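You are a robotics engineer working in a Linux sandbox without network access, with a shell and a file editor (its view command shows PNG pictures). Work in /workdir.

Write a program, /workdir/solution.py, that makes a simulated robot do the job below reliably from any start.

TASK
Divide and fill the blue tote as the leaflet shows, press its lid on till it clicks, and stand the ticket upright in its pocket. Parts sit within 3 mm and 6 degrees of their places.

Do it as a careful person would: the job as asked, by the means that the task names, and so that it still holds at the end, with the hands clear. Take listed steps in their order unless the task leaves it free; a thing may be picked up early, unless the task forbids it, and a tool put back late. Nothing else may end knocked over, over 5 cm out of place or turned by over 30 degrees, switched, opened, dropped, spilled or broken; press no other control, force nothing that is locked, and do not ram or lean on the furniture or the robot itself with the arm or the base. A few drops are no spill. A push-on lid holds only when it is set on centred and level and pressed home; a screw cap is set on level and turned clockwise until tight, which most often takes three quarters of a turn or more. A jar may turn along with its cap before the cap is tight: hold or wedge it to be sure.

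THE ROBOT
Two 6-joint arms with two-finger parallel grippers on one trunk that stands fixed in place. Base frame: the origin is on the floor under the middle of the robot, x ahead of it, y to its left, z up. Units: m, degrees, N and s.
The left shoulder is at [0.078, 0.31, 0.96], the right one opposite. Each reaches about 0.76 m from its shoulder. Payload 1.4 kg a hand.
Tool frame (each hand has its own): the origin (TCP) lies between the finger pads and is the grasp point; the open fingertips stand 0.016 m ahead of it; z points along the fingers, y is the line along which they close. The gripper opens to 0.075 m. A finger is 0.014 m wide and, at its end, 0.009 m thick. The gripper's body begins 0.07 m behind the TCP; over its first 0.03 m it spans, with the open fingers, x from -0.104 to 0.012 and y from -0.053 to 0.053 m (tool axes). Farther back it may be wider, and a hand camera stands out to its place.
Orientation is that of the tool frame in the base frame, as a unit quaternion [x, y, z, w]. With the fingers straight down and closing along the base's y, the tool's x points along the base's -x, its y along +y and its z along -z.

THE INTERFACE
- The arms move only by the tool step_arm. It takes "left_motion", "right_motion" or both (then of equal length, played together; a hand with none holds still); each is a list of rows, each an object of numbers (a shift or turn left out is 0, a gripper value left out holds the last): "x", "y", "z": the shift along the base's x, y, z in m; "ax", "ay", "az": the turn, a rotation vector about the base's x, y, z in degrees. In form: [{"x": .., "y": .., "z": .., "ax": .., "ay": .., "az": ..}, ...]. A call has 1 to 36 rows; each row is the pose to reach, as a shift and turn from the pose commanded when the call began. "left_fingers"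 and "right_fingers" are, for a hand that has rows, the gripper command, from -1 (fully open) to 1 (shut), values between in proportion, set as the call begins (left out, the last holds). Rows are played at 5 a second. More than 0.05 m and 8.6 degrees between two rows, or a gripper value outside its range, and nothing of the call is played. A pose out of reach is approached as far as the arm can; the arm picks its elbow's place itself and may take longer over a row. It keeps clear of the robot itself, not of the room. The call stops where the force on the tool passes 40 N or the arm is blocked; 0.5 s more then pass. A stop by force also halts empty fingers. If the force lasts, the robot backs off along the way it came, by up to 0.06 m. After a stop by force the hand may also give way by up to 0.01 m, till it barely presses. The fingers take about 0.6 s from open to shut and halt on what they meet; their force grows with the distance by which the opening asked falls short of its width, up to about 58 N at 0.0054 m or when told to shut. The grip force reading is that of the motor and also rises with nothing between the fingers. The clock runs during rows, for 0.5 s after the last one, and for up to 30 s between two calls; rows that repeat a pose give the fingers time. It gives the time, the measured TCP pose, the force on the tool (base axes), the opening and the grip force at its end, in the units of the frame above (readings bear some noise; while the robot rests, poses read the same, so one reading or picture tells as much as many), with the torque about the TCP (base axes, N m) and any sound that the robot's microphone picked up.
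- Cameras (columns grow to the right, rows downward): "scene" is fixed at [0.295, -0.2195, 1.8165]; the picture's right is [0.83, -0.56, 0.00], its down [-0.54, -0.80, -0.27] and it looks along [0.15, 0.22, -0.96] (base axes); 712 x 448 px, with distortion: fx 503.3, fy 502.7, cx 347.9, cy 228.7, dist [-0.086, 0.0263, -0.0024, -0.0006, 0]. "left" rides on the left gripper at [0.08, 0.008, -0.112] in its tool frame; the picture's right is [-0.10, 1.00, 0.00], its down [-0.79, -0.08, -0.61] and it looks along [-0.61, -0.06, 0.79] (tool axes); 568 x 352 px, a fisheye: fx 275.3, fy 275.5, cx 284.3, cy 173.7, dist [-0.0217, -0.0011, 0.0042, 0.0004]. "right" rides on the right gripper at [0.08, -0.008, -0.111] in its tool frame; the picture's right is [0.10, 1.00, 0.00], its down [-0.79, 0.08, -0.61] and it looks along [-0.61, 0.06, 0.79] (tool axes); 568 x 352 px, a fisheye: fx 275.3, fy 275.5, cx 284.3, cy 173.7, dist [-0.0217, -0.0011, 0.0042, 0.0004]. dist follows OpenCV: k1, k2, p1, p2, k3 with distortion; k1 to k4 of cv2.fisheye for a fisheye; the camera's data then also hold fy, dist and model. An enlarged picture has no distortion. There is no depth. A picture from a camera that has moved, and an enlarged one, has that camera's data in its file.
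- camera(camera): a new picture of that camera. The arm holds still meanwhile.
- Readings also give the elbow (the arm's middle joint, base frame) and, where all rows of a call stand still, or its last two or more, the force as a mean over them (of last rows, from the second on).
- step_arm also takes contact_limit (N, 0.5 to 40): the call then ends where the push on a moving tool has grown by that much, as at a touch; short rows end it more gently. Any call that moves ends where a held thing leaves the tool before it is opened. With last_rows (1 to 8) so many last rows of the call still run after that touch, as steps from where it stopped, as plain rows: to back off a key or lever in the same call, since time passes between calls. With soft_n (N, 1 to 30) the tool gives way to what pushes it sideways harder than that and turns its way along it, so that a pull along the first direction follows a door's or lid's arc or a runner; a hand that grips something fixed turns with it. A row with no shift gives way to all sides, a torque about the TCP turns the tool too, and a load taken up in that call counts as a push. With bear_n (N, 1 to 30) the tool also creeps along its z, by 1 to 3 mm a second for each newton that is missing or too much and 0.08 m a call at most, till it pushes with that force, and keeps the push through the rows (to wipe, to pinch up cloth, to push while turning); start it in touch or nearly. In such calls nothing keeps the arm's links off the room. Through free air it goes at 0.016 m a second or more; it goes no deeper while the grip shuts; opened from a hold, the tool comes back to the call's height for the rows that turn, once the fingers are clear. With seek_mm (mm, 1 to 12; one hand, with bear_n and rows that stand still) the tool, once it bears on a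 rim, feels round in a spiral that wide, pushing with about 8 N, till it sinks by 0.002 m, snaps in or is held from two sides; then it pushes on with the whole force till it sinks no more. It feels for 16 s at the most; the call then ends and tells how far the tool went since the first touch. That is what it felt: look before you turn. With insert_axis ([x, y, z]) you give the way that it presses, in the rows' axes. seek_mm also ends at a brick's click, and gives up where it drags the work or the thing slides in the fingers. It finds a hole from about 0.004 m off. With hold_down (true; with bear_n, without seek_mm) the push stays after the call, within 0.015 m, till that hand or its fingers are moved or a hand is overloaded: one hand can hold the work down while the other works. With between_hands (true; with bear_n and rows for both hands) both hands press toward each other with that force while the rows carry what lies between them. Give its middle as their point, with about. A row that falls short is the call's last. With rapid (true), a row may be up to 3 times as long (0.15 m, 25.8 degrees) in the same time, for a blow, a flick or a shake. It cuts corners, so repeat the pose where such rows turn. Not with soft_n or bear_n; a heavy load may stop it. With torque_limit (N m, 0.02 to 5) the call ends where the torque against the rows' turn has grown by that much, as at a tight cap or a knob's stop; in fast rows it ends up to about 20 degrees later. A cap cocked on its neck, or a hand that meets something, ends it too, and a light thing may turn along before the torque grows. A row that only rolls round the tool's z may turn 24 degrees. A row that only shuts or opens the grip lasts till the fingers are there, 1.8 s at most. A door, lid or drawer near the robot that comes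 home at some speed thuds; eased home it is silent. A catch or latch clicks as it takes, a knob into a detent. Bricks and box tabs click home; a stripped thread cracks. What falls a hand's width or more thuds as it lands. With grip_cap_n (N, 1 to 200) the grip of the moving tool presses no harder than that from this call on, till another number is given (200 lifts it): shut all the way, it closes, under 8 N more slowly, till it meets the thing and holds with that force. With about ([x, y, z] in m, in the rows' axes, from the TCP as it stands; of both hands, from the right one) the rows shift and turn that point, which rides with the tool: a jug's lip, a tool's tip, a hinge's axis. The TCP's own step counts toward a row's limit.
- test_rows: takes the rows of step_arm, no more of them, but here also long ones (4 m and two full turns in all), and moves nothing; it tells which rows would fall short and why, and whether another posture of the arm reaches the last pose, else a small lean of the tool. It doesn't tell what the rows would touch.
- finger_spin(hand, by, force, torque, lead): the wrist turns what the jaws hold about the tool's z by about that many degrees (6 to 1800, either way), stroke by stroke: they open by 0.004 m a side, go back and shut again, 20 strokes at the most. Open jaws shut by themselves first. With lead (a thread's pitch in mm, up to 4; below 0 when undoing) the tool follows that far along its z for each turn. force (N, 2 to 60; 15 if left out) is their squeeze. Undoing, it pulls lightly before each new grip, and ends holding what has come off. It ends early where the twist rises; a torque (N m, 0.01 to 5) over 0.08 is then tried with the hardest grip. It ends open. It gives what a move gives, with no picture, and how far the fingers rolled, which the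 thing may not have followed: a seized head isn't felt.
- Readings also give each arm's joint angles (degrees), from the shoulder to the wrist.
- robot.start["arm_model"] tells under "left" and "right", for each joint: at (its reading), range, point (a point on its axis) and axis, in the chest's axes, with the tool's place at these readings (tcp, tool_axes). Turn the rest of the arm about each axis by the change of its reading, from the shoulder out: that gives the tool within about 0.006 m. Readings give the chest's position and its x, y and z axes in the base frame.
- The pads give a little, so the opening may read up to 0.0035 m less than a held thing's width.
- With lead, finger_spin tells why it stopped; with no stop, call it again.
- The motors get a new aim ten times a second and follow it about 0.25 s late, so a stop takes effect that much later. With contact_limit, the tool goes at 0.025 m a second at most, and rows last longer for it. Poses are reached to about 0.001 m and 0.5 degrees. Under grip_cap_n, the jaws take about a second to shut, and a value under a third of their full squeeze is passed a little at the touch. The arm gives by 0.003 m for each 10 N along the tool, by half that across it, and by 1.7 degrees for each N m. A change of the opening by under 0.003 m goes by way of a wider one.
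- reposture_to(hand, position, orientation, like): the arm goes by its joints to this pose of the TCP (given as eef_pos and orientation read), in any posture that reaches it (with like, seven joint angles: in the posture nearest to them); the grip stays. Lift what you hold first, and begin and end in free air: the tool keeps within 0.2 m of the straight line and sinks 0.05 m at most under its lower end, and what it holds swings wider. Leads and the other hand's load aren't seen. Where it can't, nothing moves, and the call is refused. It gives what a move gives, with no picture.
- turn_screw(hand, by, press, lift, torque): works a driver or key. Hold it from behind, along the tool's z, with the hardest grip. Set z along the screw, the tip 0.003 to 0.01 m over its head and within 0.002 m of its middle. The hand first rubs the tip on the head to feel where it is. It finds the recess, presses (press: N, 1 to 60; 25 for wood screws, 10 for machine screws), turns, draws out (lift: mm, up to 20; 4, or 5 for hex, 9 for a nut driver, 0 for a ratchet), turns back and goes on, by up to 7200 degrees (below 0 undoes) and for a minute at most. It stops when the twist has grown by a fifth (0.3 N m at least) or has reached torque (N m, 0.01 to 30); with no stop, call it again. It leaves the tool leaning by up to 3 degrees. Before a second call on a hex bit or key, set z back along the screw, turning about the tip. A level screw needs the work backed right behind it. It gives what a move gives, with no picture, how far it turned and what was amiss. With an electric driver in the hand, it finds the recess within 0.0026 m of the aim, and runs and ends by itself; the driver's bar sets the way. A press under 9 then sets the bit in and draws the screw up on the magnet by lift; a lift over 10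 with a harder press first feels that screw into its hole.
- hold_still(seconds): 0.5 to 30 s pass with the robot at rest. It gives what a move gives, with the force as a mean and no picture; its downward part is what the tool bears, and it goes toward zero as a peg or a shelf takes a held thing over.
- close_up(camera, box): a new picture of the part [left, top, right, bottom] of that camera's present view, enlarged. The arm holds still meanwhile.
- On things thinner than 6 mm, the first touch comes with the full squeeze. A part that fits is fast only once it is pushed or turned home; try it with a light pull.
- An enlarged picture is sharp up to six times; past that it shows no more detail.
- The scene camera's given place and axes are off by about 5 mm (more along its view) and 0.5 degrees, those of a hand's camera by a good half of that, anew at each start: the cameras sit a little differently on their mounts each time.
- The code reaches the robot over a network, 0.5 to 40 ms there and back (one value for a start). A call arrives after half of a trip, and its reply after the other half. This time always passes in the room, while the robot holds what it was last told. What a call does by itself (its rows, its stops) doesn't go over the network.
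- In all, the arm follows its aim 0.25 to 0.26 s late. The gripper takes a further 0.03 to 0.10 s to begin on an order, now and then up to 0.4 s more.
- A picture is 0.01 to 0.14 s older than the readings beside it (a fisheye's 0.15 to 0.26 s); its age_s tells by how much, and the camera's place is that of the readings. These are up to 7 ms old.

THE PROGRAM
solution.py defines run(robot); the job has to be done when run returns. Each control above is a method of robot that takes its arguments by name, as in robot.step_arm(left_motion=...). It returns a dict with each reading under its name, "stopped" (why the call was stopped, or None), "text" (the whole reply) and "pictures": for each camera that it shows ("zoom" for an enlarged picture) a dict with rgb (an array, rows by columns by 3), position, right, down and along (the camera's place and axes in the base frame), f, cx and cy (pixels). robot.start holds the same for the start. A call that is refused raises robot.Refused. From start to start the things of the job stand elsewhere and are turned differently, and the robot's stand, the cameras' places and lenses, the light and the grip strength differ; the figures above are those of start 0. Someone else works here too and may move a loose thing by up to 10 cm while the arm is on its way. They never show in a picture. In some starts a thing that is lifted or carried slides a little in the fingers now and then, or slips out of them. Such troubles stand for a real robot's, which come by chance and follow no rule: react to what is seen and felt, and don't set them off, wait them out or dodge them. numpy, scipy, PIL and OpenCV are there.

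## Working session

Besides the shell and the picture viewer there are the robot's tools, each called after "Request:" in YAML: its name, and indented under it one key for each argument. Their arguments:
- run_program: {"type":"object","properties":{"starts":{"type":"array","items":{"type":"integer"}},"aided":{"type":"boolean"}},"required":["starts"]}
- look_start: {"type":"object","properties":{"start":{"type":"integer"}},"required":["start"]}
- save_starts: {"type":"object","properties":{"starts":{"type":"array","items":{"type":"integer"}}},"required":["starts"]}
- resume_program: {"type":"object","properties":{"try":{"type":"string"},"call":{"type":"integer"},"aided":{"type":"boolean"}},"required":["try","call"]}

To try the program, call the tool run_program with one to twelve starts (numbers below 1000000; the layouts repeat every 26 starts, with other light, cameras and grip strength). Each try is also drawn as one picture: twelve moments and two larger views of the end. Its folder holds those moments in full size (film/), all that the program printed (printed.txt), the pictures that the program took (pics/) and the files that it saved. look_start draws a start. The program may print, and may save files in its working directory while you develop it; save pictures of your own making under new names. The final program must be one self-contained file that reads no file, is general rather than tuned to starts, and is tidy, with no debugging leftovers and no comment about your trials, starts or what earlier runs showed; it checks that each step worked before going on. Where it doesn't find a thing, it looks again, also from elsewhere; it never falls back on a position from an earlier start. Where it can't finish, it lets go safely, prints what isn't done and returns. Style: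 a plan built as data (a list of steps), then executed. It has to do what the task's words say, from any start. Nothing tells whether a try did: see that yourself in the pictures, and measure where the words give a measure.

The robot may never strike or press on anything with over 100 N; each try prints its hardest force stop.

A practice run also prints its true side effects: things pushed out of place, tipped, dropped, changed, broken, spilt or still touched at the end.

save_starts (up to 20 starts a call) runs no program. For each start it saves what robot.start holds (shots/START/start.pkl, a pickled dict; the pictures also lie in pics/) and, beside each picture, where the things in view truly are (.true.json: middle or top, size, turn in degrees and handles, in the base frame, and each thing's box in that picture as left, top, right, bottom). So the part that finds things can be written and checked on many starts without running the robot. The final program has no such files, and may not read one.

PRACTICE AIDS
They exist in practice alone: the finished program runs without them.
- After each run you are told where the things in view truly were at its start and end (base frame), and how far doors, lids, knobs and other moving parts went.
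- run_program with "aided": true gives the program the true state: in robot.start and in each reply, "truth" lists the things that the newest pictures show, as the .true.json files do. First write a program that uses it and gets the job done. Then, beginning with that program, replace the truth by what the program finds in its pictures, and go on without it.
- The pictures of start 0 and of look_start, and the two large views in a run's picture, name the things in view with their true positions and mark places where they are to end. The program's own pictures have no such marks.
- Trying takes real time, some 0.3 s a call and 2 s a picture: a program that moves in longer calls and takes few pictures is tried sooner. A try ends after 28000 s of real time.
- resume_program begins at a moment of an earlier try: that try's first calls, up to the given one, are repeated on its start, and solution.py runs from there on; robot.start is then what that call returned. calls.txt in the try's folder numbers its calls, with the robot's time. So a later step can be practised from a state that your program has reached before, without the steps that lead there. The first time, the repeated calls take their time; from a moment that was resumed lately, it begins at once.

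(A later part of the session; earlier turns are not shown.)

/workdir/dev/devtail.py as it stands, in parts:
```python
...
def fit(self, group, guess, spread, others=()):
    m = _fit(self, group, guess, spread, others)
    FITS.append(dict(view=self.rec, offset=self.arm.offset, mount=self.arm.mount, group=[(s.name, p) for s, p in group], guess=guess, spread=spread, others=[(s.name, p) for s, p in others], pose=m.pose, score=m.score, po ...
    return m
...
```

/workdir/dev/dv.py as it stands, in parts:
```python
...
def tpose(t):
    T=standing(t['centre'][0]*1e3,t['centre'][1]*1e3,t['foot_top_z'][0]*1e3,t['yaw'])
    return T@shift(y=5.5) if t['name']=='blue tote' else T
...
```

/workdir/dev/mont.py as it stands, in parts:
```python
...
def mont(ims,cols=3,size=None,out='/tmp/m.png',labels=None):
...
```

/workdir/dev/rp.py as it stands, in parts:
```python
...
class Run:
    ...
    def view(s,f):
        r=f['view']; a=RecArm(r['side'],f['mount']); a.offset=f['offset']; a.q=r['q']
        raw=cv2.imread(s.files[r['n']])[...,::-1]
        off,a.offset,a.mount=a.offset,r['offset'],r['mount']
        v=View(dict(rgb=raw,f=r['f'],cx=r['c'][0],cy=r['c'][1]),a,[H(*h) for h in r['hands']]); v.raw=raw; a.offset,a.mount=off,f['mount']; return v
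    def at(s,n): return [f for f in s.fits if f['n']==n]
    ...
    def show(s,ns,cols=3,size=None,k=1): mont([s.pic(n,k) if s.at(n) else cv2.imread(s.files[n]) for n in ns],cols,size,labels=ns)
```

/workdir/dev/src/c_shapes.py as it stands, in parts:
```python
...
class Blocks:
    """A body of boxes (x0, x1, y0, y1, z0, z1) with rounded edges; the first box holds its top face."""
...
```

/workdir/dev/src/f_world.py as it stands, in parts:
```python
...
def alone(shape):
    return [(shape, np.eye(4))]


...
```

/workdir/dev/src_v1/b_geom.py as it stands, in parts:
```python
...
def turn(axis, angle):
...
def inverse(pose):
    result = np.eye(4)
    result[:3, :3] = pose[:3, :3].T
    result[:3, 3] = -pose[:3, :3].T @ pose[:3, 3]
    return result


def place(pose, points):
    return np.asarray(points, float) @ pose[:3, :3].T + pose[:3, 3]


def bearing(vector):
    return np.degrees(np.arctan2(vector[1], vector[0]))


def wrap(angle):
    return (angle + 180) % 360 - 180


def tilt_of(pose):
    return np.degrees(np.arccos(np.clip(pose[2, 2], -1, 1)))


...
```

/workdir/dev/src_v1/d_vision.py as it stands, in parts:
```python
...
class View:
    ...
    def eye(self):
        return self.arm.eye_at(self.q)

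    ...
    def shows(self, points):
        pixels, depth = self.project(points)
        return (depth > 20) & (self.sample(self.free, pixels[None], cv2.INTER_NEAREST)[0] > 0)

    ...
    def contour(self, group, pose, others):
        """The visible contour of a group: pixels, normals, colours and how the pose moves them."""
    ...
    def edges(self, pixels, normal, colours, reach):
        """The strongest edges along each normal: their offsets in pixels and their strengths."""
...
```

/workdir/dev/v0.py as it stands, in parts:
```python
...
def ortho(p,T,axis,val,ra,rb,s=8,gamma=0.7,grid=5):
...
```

Request:
run_program:
  starts: [14,12]
  aided: true

```text
start 14: the program ran to its end; ended at 274 s after 138 calls; force stops 0; side effects: pt ticket is still touched; picture: runs/022_start14/film.png
truly, at the start (base frame, m): blue tote middle [0.372, -0.007, 0.765], turned 89.0 degrees; long divider middle [0.372, 0.239, 0.765], turned -87.0 degrees; short divider middle [0.448, 0.243, 0.765], turned -87.0 degrees; long divider middle [0.41, 0.241, 0.765], turned -87.0 degrees; short divider middle [0.486, 0.245, 0.765], turned -87.0 degrees; blacked spacer tube middle [0.311, 0.14, 0.77], turned -178.0 degrees; blacked spacer tube middle [0.364, -0.26, 0.77], turned 132.0 degrees; blacked spacer tube middle [0.569, -0.312, 0.77], turned 119.0 degrees; grooved chrome ferrule middle [0.657, -0.237, 0.77], turned -59.0 degrees; grooved chrome ferrule middle [0.305, -0.162, 0.77], turned 143.0 degrees; grooved chrome ferrule middle [0.438, -0.3, 0.77], turned 68.0 degrees; anodised grip sleeve middle [0.481, -0.363, 0.77], turned -178.0 degrees; anodised grip sleeve middle [0.537, -0.14, 0.77], turned 5.0 degrees; anodised grip sleeve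 middle [0.366, -0.17, 0.77], turned 155.0 degrees; batch ticket middle [0.334, 0.238, 0.768], turned -87.0 degrees; tote lid middle [0.544, -0.01, 0.767], turned -90.0 degrees
truly, at the end (base frame, m): blue tote middle [0.371, 0.0, 0.765], turned 122.0 degrees; long divider middle [0.372, 0.239, 0.765], turned -87.0 degrees; short divider middle [0.448, 0.243, 0.765], turned -87.0 degrees; long divider middle [0.41, 0.241, 0.765], turned -87.0 degrees; short divider middle [0.486, 0.244, 0.765], turned -87.0 degrees; blacked spacer tube middle [0.311, 0.14, 0.77], turned -178.0 degrees; blacked spacer tube middle [0.364, -0.26, 0.77], turned 132.0 degrees; blacked spacer tube middle [0.569, -0.312, 0.77], turned 119.0 degrees; grooved chrome ferrule middle [0.657, -0.237, 0.77], turned -59.0 degrees; grooved chrome ferrule middle [0.305, -0.162, 0.77], turned 143.0 degrees; grooved chrome ferrule middle [0.438, -0.3, 0.77], turned 68.0 degrees; anodised grip sleeve middle [0.481, -0.363, 0.77], turned -178.0 degrees; anodised grip sleeve middle [0.537, -0.14, 0.77], turned 5.0 degrees; anodised grip sleeve middle [0.366, -0.17, 0.77], turned 155.0 degrees; batch ticket middle [0.422, 0.032, 0.801], turned -58.0 degrees; tote lid middle [0.367, -0.003, 0.808], turned -58.0 degrees
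#33 YAW 88.60543051289271 119.64113911352021 [np.float64(11.334135236727073), np.float64(11.087356503379896)]
#40 width 2.4
#46 TAKE lid right 28 2.5
#54 width 63.2
#62 lower -3 [-0.5  1.  -0.1  0.1 -0.1 -0.2] [-1.1, -0.6, 3.2]
  #71 None ['heard: snap']
#74 TAKE ticket left 0 4.1
#81 width 63.1
#93 lower -8 [-0.5  0.2  0.6 -0.1  0.   0. ] [-0.1, 1.1, 5.3]
#101 lower -8 [-0.7  0.9  2.2  0.1 -0.2 -0.1] [1.1, 0.9, 5.7]
#111 lower -8 [ 1.7  0.9  2.   0.1 -0.3  0.2] [1.4, 0.2, 6.4]
#119 lower -8 [-1.3  1.2  1.9  0.3 -0.1  0. ] [0.7, 0.7, 5.2]
#131 lower -8 [ 1.6  0.   1.8 -0.1 -0.2 -0.2] [1.9, 0.9, 6.3]
#137 lower -8 [ 0.3  0.6  1.8 -0.1 -0.2 -0.1] [6.6, -1.3, 4.8]
Traceback (most recent call last):
  File "solution.py", line 1252, in run
    try: main(PROXY)
         ~~~~^^^^^^^
  File "solution.py", line 1260, in main
    w.ready_lid(); w.close_tote(); w.pocket_ticket(); w.park(w.left); w.park(w.right)
                                   ~~~~~~~~~~~~~~~^^
  File "solution.py", line 1194, in pocket_ticket
    raise Trouble("the ticket doesn't go into the pocket")
<run_path>.Trouble: the ticket doesn't go into the pocket
calls 138 time 274.3

start 12: the program ran to its end; ended at 281 s after 136 calls; force stops 0; side effects: none; picture: runs/022_start12/film.png
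truly, at the start (base frame, m): blue tote middle [0.36, 0.116, 0.765], turned -164.0 degrees; long divider middle [0.432, 0.399, 0.765], turned -124.0 degrees; short divider middle [0.494, 0.356, 0.765], turned -124.0 degrees; long divider middle [0.463, 0.377, 0.765], turned -124.0 degrees; short divider middle [0.526, 0.334, 0.765], turned -124.0 degrees; blacked spacer tube middle [0.314, -0.184, 0.77], turned 171.0 degrees; blacked spacer tube middle [0.407, -0.211, 0.77], turned 147.0 degrees; blacked spacer tube middle [0.517, -0.151, 0.77], turned 7.0 degrees; grooved chrome ferrule middle [0.335, -0.002, 0.77], turned 100.0 degrees; grooved chrome ferrule middle [0.299, -0.128, 0.77], turned -50.0 degrees; grooved chrome ferrule middle [0.534, -0.038, 0.77], turned 54.0 degrees; anodised grip sleeve middle [0.405, -0.035, 0.77], turned 18.0 degrees; anodised grip sleeve middle [0.474, -0.067, 0.77], turned -24.0 degrees; anodised grip sleeve middle [0.544, 0.028, 0.77], turned -121.0 degrees; batch ticket middle [0.4, 0.42, 0.768], turned -124.0 degrees; tote lid middle [0.547, 0.141, 0.767], turned -88.0 degrees
truly, at the end (base frame, m): blue tote middle [0.361, 0.116, 0.765], turned 132.0 degrees; long divider middle [0.432, 0.399, 0.765], turned -124.0 degrees; short divider middle [0.494, 0.356, 0.765], turned -124.0 degrees; long divider middle [0.463, 0.377, 0.765], turned -124.0 degrees; short divider middle [0.526, 0.335, 0.765], turned -124.0 degrees; blacked spacer tube middle [0.314, -0.184, 0.77], turned 171.0 degrees; blacked spacer tube middle [0.407, -0.211, 0.77], turned 147.0 degrees; blacked spacer tube middle [0.517, -0.151, 0.77], turned 7.0 degrees; grooved chrome ferrule middle [0.335, -0.002, 0.77], turned 100.0 degrees; grooved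 chrome ferrule middle [0.299, -0.128, 0.77], turned -50.0 degrees; grooved chrome ferrule middle [0.534, -0.038, 0.77], turned 54.0 degrees; anodised grip sleeve middle [0.405, -0.035, 0.77], turned 18.0 degrees; anodised grip sleeve middle [0.474, -0.067, 0.77], turned -24.0 degrees; anodised grip sleeve middle [0.544, 0.028, 0.77], turned -121.0 degrees; batch ticket middle [0.421, 0.191, 0.744], turned -45.0 degrees; tote lid middle [0.357, 0.113, 0.808], turned -48.0 degrees
#33 YAW -161.50567244597949 134.10304046095465 [np.float64(11.670814887853904), np.float64(10.311560625119496)]
#41 width 1.9
#47 TAKE lid left 28 2.8
#54 width 63.2
#62 lower -3 [0.3 1.4 0.9 0.4 0.  0.5] [-0.5, 0.4, 3.2]
  #74 None ['heard: snap']
#77 TAKE ticket left 0 4.1
#83 width 63.4
#92 lower -8 [-0.9 -0.1  0.9  0.2 -0.1  0.3] [0.7, 0.2, 7.3]
#98 lower -8 [-1.7  0.2  1.1 -0.  -0.1 -0.2] [0.0, 0.9, 5.9]
#106 lower -8 [-0.5 -0.3  1.1 -0.1 -0.1 -0. ] [-0.7, 1.7, 5.7]
#112 lower -8 [-1.2 -0.   1.7  0.1 -0.1 -0.2] [-1.0, 1.4, 4.8]
#126 lower -8 [ 1.6  0.1  3.3  0.  -0.3  0. ] [-1.0, 2.0, 7.8]
  #136 stopped in row 5 (left hand): the held thing left the tool; the commanded pose is now the measured one []
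Traceback (most recent call last):
  File "solution.py", line 916, in hover
    arm.settle(arm.within_reach(target(heights[stage])), rise, width=width if stage or held else 0)
    ~~~~~~~~~~^^^^^^^^^^^^^^^^^^^^^^^^^^^^^^^^^^^^^^^^^^^^^^^^^^^^^^^^^^^^^^^^^^^^^^^^^^^^^^^^^^^^^
  File "solution.py", line 562, in settle
    if self.play(path[1:], **options) and np.linalg.norm((self.pose - pose)[:3, 3]) < 25:
       ~~~~~~~~~^^^^^^^^^^^^^^^^^^^^^
  File "solution.py", line 526, in play
    raise Trouble(f"the {self.side} arm stopped: {self.reply['stopped']}")
<run_path>.Trouble: the left arm stopped: stopped in row 5 (left hand): the held thing left the tool; the commanded pose is now the measured one
calls 136 time 281.1
```

```bash
cd /workdir/dev; sed -n '/def ortho/,/^def /p' v0.py | head -30; cat > a.py <<'E'
from rp import *
C=[]
for run in ('021_start14','019_start14','019_start3','022_start14','022_start12','020_start0'):
    r=Run(run)
    for f in r.fits:
        if f['name'] in('tote','closed tote') and f['score']>0.65 and f['last'] and f['points']>300:
            v=r.view(f); e=place(inverse(f['pose']),v.eye[:3,3]); pts=place(f['pose'],[[-33,-64,22],[33,-64,22]])
            if e[1]<-62 and v.shows(pts).any(): C.append((v.focal/np.linalg.norm(e-[0,-64,22]),run,f['n'],e,v,f['pose']))
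C.sort(key=lambda c:-c[0]); ims=[]; used=[]
for c in C:
    if any(np.linalg.norm(c[3]-u)<40 for u in used): continue
    used.append(c[3]); print(round(c[0],1),c[1],c[2],c[3]); ims.append(ortho(c[4],c[5],2,22,(-42,42),(-72,-55),18,0.55,2))
    if len(ims)==4: break
mont(ims,1)
E
python3 a.py && echo OK
```

```text
def ortho(p,T,axis,val,ra,rb,s=8,gamma=0.7,grid=5):
    ax=[a for a in range(3) if a!=axis]; a=np.arange(ra[0],ra[1],1/s); b=np.arange(rb[1],rb[0],-1/s); A,Bb=np.meshgrid(a,b)
    P=np.zeros((A.size,3)); P[:,axis]=val; P[:,ax[0]]=A.ravel(); P[:,ax[1]]=Bb.ravel()
    uv=proj(p,app(T,P*1e-3)).astype(np.float32).reshape(*A.shape,2)
    im=cv2.remap(p['rgb'][...,::-1].copy(),uv[...,0],uv[...,1],cv2.INTER_CUBIC).astype(float)
    if gamma=='b': g=im[...,0]; lo,hi=np.percentile(g,[1,99.5]); im=np.dstack([np.clip((g-lo)/(hi-lo),0,1)*255]*3).astype(np.uint8)
    else: im=(255*(im/255)**gamma).astype(np.uint8)
    for x in range(int(np.ceil(ra[0])),int(ra[1])):
        u=int(round((x-ra[0])*s)); cv2.line(im,(u,0),(u,8 if x%grid else 16),(0,255,255),1)
        if x%grid==0:
            cv2.putText(im,str(x),(u-8,28),0,0.35,(0,255,255),1)
            for y in range(int(np.ceil(rb[0])),int(rb[1])):
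                if y%grid==0: cv2.circle(im,(u,int(round((rb[1]-y)*s))),1,(0,0,255),-1)
    for y in range(int(np.ceil(rb[0])),int(rb[1])):
        v=int(round((rb[1]-y)*s)); cv2.line(im,(0,v),(8 if y%grid else 16,v),(0,255,255),1)
        if y%grid==0: cv2.putText(im,str(y),(18,v+4),0,0.35,(0,255,255),1)
    return im
2.3 019_start14 262 [   9.06 -163.58  209.46]
2.2 020_start0 33 [ -64.42 -150.49  242.11]
2.2 019_start14 304 [  81.91 -156.99  190.15]
2.2 019_start14 95 [ -30.82 -117.58  204.99]
OK
```

View /tmp/m.png

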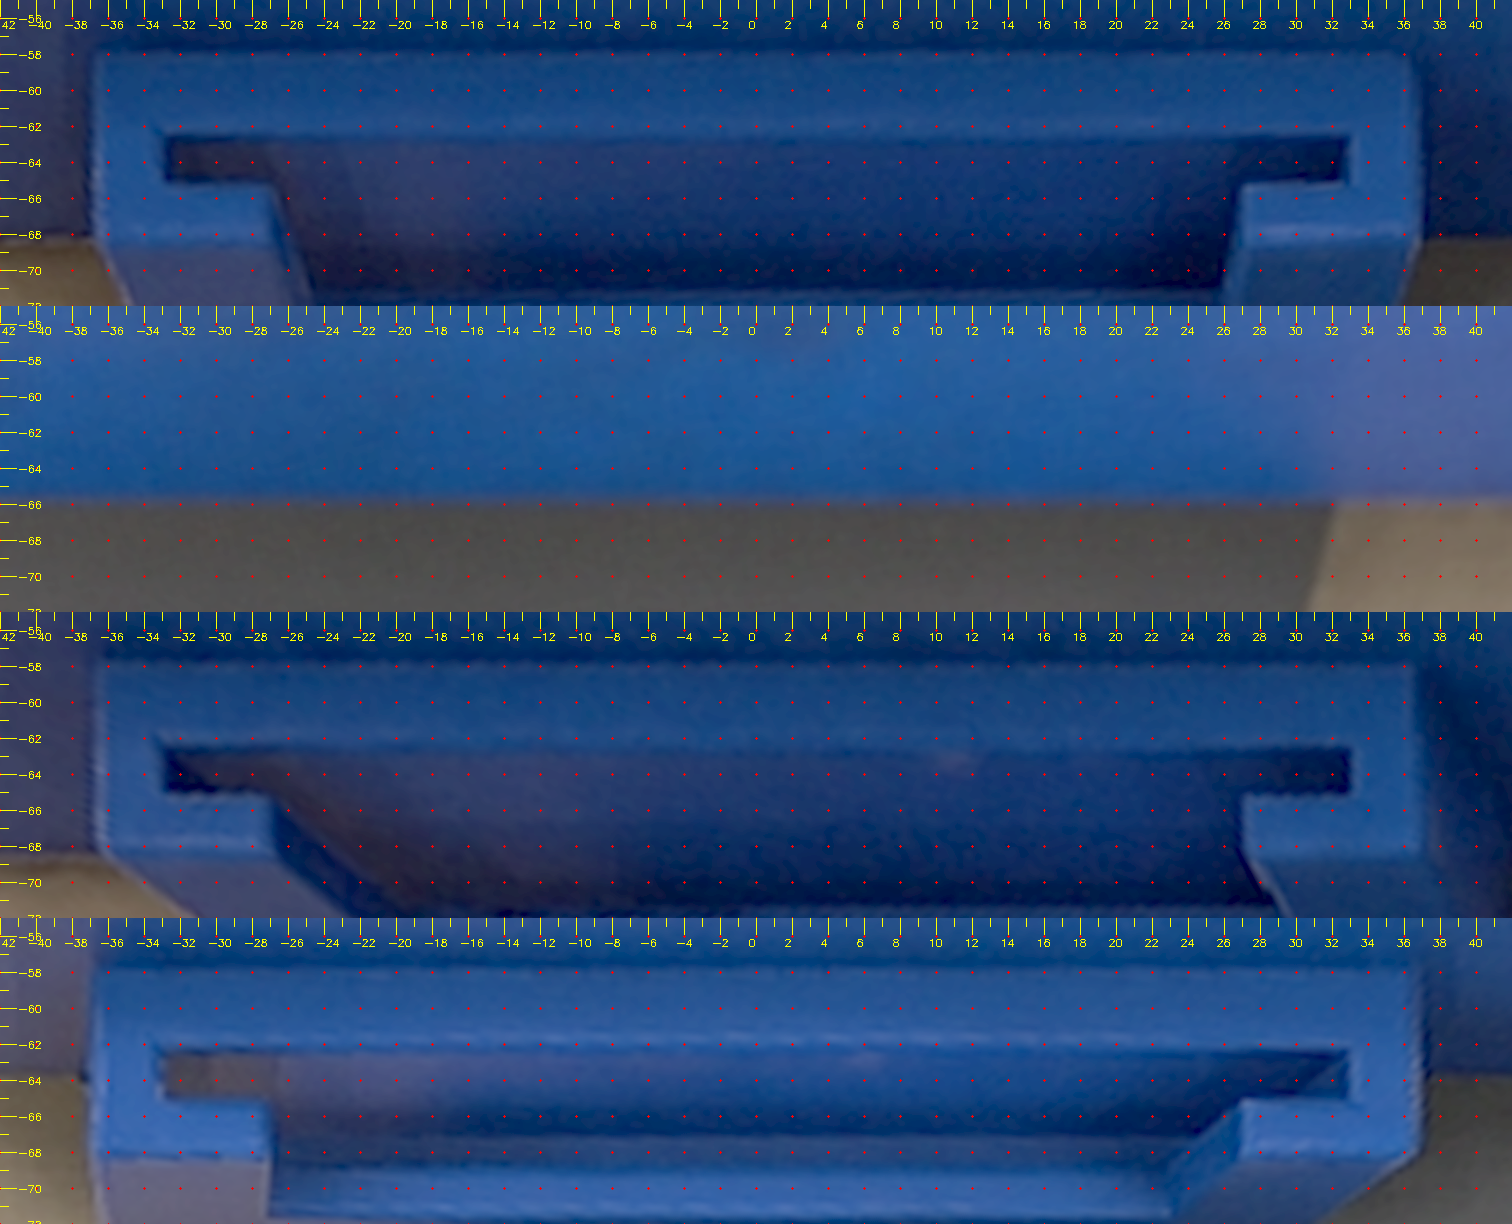

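```bash
cd /workdir/dev; cat > a.py <<'E'
from rp import *
for run in ('022_start14','022_start12'):
  r=Run(run); D=[]
  for n in [m for m in r.files if m>84 and r.at(m)]:
    F=r.at(n)
    if len(F)<2 or F[0]['name']!='ticket': continue
    T=F[0]['view']['truth']; tk=[t for t in T if t['name']=='batch ticket']; to=[t for t in T if t['name']=='blue tote']; li=[t for t in T if t['name']=='tote lid']
    if not tk or not li: continue
    to=tpose(li[0]); 
    if place(inverse(to),np.array(tk[0]['centre'])*1e3)[1]>0: to=to@turn('z',180)
    a=place(inverse(to),np.array(tk[0]['centre'])*1e3)+[0,0,38]; R=inverse(F[-1]['pose'])@F[-2]['pose']; b=place(R,[0,0,22]); D.append(b-a)
    print(n,np.round(b,1),np.round(b-a,1),tk[0]['tilt'],'%.1f'%tilt_of(R),'yaw %.1f'%wrap(bearing(R[:,0])*2),'sc',['%.2f/%d'%(f['score'],f['points']) for f in F])
  print(np.mean(D,0))
r.show([87,89,91,133,135],3)
E
python3 a.py && echo OK
```

```text
86 [ -0.7 -71.1  56.2] [-1.1 -0.1  4.2] 9 8.1 yaw -0.1 sc ['0.90/33', '0.96/30', '0.92/280']
88 [ -2.1 -69.3  60. ] [0.1 0.1 4. ] 9 7.8 yaw -0.1 sc ['0.90/32', '0.95/32', '0.94/283']
90 [  1.3 -70.3  58.6] [0.1 1.2 3.6] 9 8.0 yaw -0.3 sc ['0.88/33', '0.91/33', '0.93/287']
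92 [ -2.6 -69.3  55.8] [-3.5  0.9  3.8] 9 8.2 yaw 0.4 sc ['0.91/30', '0.78/35', '0.94/290']
96 [  5.2 -75.9 102.9] [-0.1  0.5  2.9] 7 7.5 yaw 0.3 sc ['1.00/77', '0.89/242']
98 [ -3.4 -69.9  54.5] [-2.1  0.   2.5] 7 7.7 yaw 0.2 sc ['0.97/28', '0.84/30', '0.94/287']
100 [  1.5 -68.9  55.4] [0.  0.4 2.4] 7 7.9 yaw -0.2 sc ['1.00/26', '1.00/25', '0.94/294']
104 [  4.7 -75.4  99.1] [0.2 0.5 3.1] 7 7.1 yaw 0.5 sc ['1.00/78', '0.88/242']
106 [ -2.9 -69.7  59.4] [0.6 0.1 3.4] 7 7.8 yaw -0.1 sc ['0.94/32', '0.95/32', '0.90/284']
108 [ -0.4 -68.6  53.7] [ 1.2 -0.   2.7] 7 8.0 yaw 0.2 sc ['0.96/27', '0.96/27', '0.90/287']
110 [  0.5 -69.   53.2] [0.4 0.6 3.2] 7 8.0 yaw 0.3 sc ['1.00/26', '1.00/26', '0.89/287']
114 [  5.3 -74.1 100.5] [ 0.7 -0.4  2.5] 7 7.2 yaw -0.8 sc ['0.99/76', '0.88/255']
116 [ -1.8 -71.2  58.9] [ 0.  -0.4  3.9] 7 7.9 yaw 0.7 sc ['0.87/37', '0.89/37', '0.87/281']
118 [  1.6 -69.3  54.7] [ 0.1 -0.   2.7] 7 7.7 yaw -0.1 sc ['0.85/31', '0.85/31', '0.88/292']
122 [  3.1 -75.2  99.6] [0.9 0.5 2.6] 5 5.6 yaw -0.3 sc ['0.97/75', '0.87/248']
124 [ -2.  -69.5  56.7] [0.6 0.8 2.7] 7 8.0 yaw 0.1 sc ['0.92/32', '0.92/32', '0.88/295']
126 [ -2.7 -68.9  57.1] [ 0.3 -0.   2.1] 7 7.7 yaw -0.0 sc ['0.79/36', '0.78/35', '0.84/294']
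128 [  1.  -68.9  54.3] [ 0.4 -0.1  2.3] 6 7.8 yaw -0.2 sc ['0.91/30', '0.91/30', '0.87/303']
130 [ -0.7 -68.8  55. ] [ 0.8 -0.2  2. ] 6 8.1 yaw -0.3 sc ['0.85/32', '0.85/32', '0.85/299']
134 [  2.4 -77.1  98.7] [-0.1 -0.1  2.7] 4 4.8 yaw 0.2 sc ['0.99/75', '0.87/248']
136 [  1.5 -69.1  57.5] [-0.   0.2  2.5] 7 8.1 yaw -0.2 sc ['0.79/37', '0.79/37', '0.88/312']
[-0.04  0.21  2.95]
87 [ -1.1 -77.8 104.7] [-0.2  0.8  1.7] 8 7.3 yaw 0.0 sc ['1.00/78', '0.85/232']
89 [  1.9 -70.6  53.4] [0.3 0.8 1.4] 9 8.1 yaw 0.1 sc ['1.00/30', '1.00/30', '0.86/246']
91 [  0.8 -68.2  54.9] [0.  1.2 1.9] 9 7.8 yaw -0.2 sc ['0.93/29', '0.93/29', '0.87/260']
95 [  2.8 -74.  103.3] [0.2 0.9 2.3] 9 7.9 yaw 0.2 sc ['1.00/78', '0.86/236']
97 [  1.5 -69.7  54.7] [-0.   0.3  1.7] 9 8.1 yaw -0.3 sc ['1.00/31', '1.00/31', '0.86/255']
101 [  2.4 -73.8 101. ] [-0.2  1.1  2. ] 9 8.1 yaw -0.3 sc ['1.00/78', '0.85/237']
103 [ -2.  -69.5  56.3] [ 0.1 -0.   2.3] 9 7.9 yaw 0.4 sc ['1.00/31', '1.00/31', '0.86/244']
105 [ -0.  -69.5  56.2] [-0.2  0.6  1.2] 9 7.9 yaw 0.3 sc ['0.95/34', '0.96/34', '0.86/250']
109 [  4.2 -74.4 102.7] [-0.4 -0.3  1.7] 9 7.8 yaw 0.4 sc ['1.00/78', '0.86/236']
111 [  1.9 -69.2  53.2] [-0.9 -0.6  2.2] 9 7.9 yaw 0.1 sc ['0.99/30', '0.99/30', '0.87/249']
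115 [  2.6 -74.6 105. ] [-0.6 -0.4  3. ] 9 8.2 yaw 0.1 sc ['1.00/78', '0.85/236']
117 [ -1.4 -69.1  52.7] [-0.8  0.3  1.7] 9 8.0 yaw -0.2 sc ['0.88/33', '0.88/33', '0.86/249']
119 [ -1.3 -70.8  55.1] [-0.1  0.8  2.1] 9 7.9 yaw 0.0 sc ['1.00/33', '1.00/33', '0.87/245']
121 [  9.1 -67.7  53.5] [10.4  1.   0.5] 9 8.3 yaw -1.5 sc ['0.84/31', '0.56/50', '0.87/255']
123 [  2.  -71.6  55.3] [-0.3  0.5  1.3] 8 8.0 yaw 0.0 sc ['0.99/33', '1.00/33', '0.86/245']
125 [  0.1 -68.7  52. ] [0.7 2.2 3. ] 7 7.8 yaw 0.0 sc ['0.91/32', '0.91/32', '0.86/250']
129 [  2.3 -75.6  99.7] [-0.3  0.7  2.7] 7 6.0 yaw -0.1 sc ['1.00/80', '0.85/236']
131 [ -0.8 -68.7  54.7] [-0.2  0.7  1.7] 9 8.1 yaw -0.3 sc ['0.91/35', '0.92/35', '0.86/259']
133 [  2.  -70.   52.1] [-0.3  0.6  1.1] 8 8.1 yaw -0.3 sc ['0.93/34', '0.99/34', '0.87/260']
135 [  0.8 -68.7  55.4] [0.7 1.4 6.4] 6 8.0 yaw -0.3 sc ['0.77/40', '0.76/42', '0.86/262']
[0.41 0.64 2.09]
OK
```

View /tmp/m.png

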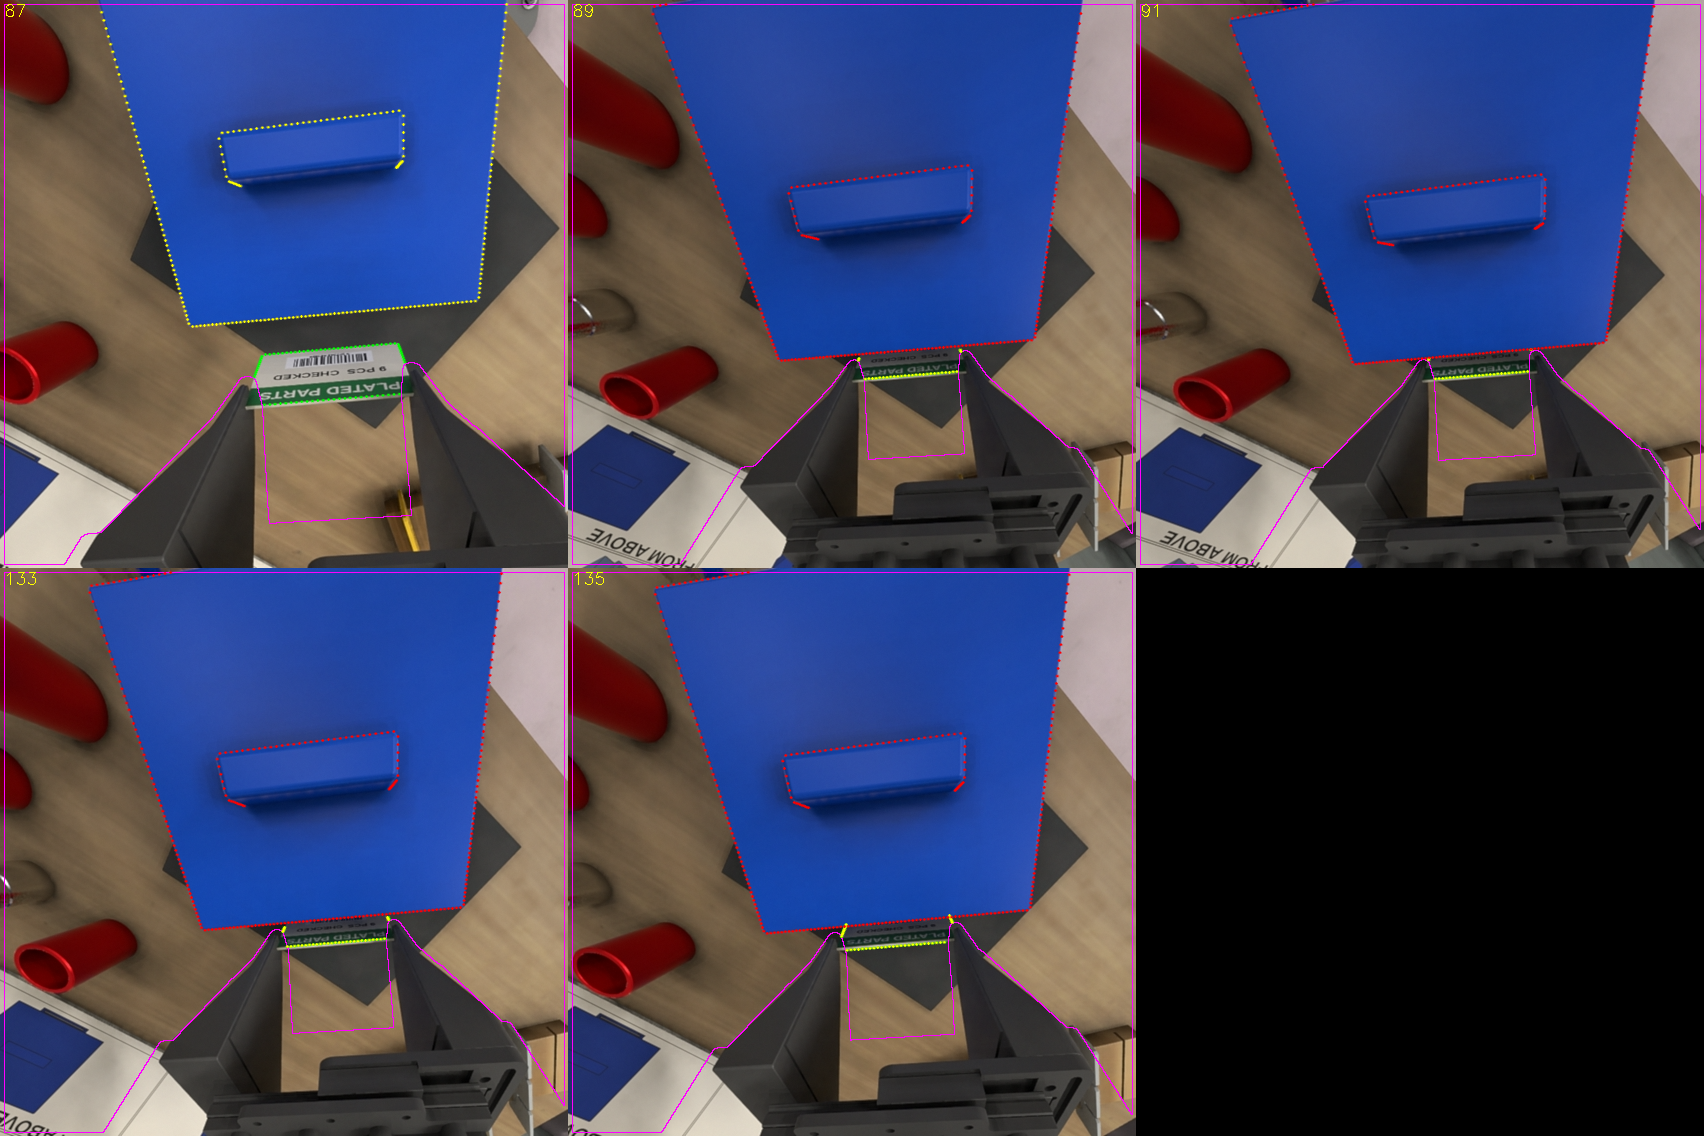

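```bash
cd /workdir/dev; grep miss ../runs/022_start12/notes.txt | sed -n '8,34p' | cut -c1-100; cat > a.py <<'E'
from rp import *
C=[]
for run in ('021_start14','019_start14','022_start14','022_start12','020_start0','019_start3'):
    r=Run(run)
    for f in r.fits:
        if f['name']=='lid' and f['score']>0.75 and f['last'] and f['points']>250: C.append((r.view(f),f['pose'],f['O']))
C=C[::2]; print(len(C))
def score(hx=69.5,hy=61,h=34,gx=32,gy=7,gz=54,bev=0.85):
    L=Blocks('lid','blue',[(-hx,hx,-hy,hy,0,h),(-gx,gx,-gy,gy,h,gz)],bev); s=[]
    for v,P,O in C:
        m=v.fit(alone(L),P,(1,1,1.5,.5,.5,.5),O); px,nm,col,sl,dp=v.contour(alone(L),m.pose,O); off,st=v.edges(px,nm,col,5); mm=off*dp[:,None]/v.focal
        s.append((st/(1+(mm/0.3)**2)).max(1).mean())
    return np.mean(s)
for k,vals in dict(h=(31,32,33,34,35),gz=(52,53,54,55),hy=(60.5,61,61.5),bev=(.4,.85,1.5,2.2),gx=(31.5,32,32.5),gy=(6.5,7,7.5)).items(): print(k,[(x,round(score(**{k:x}),3)) for x in vals])
E
python3 a.py
```

```text
#22 miss [-0.1  2.  -3.8  2.6 -0.5  0. ] [ 0.  -0.6  4.5 -3.9  0.   0. ]
#25 miss [-0.1  0.  -1.1  0.5 -0.2 -0.1] [ 0.   0.9  2.2 -3.1  0.   0. ]
#27 miss [-0.2 -0.1  1.6 -1.9 -0.1 -0.1] [ 0.   0.6  2.5 -3.2  0.   0. ]
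#29 miss [ 0.   0.2  0.6 -0.2 -0.7  0.1] [ 0.   0.9  2.4 -3.3  0.   0. ]
#32 miss [-0.5 -0.7  0.9 -1.1 -0.3 -0.2] [ 0.   0.9  2.4 -3.3  0.   0. ]
#34 miss [-0.3 -0.4 -0.7  0.6 -0.7 -0.2] [ 0.   3.1  4.5 -7.6  0.   0. ]
#36 miss [-0.3  0.2  0.1 -0.4 -0.4 -0.4] [ 0.   3.8  3.6 -7.4  0.   0. ]
#38 miss [-0.3 -0.2  0.1  0.2 -0.2 -0.2] [ 0.   3.8  3.6 -7.4  0.   0. ]
#49 miss [-0.6 -0.5 -0.3  0.6 -1.  -0.3] [ 0.   2.1  4.8 -6.8  0.   0. ]
#51 miss [-0.1  0.1 -0.5  0.6 -0.2 -0.1] [ 0.   2.8  3.7 -6.5  0.   0. ]
#56 miss [-0.3  0.6  1.1 -0.9 -1.5  0.1] [ 0.   2.2  5.5 -7.7  0.   0. ]
#58 miss [-0.2  0.4 -1.3  0.7 -0.1 -0.3] [ 0.   3.1  4.6 -7.7  0.   0. ]
#60 miss [ 0.1  0.1 -0.6  1.  -0.2  0.2] [ 0.   3.1  4.6 -7.7  0.   0. ]
#66 miss [-0.3 -1.3  0.7 -1.1 -0.4 -0.4] [ 0.   1.8  5.9 -7.6  0.   0. ]
#68 miss [-0.3  0.2 -0.6  0.5 -0.3 -0.1] [ 0.   2.4  5.1 -7.6  0.   0. ]
#70 miss [ 0.  -0.1 -0.2  0.2  0.1  0.1] [ 0.   2.4  5.1 -7.6  0.   0. ]
#78 miss [-0.1 -0.3  1.7 -1.7  0.2 -0.3] [ 0.   2.5  4.6 -7.2  0.   0. ]
#80 miss [ 0.3 -0.2  0.6 -0.6  0.3  0.2] [ 0.   3.3  3.7 -7.   0.   0. ]
#86 miss [-0.5 -0.   0.3 -0.3 -0.9 -0.5] [  0.    2.5   9.8 -12.4   0.    0. ]
#88 miss [-0.2 -0.2  0.6 -0.8 -0.4 -0.4] [  0.    4.9   6.6 -11.4   0.    0. ]
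#90 miss [ 0.1 -0.2  0.2 -0.1 -0.   0.1] [  0.    4.9   6.6 -11.5   0.    0. ]
#94 miss [ 0.  -0.5  0.7 -0.3 -0.1  0.1] [  0.    2.7   9.6 -12.3   0.    0. ]
#96 miss [-0.2  0.1 -0.2  0.  -0.2 -0.3] [  0.    4.9   6.6 -11.4   0.    0. ]
#100 miss [ 0.1 -0.1  0.7 -0.4  0.1 -0.1] [  0.    2.7   9.6 -12.3   0.    0. ]
#102 miss [ 0.3  0.2 -0.8  0.5  0.   0.5] [  0.    4.9   6.6 -11.4   0.    0. ]
#104 miss [-0.2 -0.3 -0.   0.2 -0.1  0.1] [  0.    4.8   6.6 -11.4   0.    0. ]
#108 miss [ 0.  -0.2  0.3  0.1  0.2  0.2] [  0.    2.8   9.5 -12.3   0.    0. ]
18
h [(31, np.float64(0.539)), (32, np.float64(0.62)), (33, np.float64(0.594)), (34, np.float64(0.535)), (35, np.float64(0.505))]
gz [(52, np.float64(0.525)), (53, np.float64(0.53)), (54, np.float64(0.535)), (55, np.float64(0.546))]
hy [(60.5, np.float64(0.553)), (61, np.float64(0.535)), (61.5, np.float64(0.49))]
bev [(0.4, np.float64(0.527)), (0.85, np.float64(0.535)), (1.5, np.float64(0.546)), (2.2, np.float64(0.559))]
gx [(31.5, np.float64(0.535)), (32, np.float64(0.535)), (32.5, np.float64(0.535))]
gy [(6.5, np.float64(0.538)), (7, np.float64(0.535)), (7.5, np.float64(0.537))]
```

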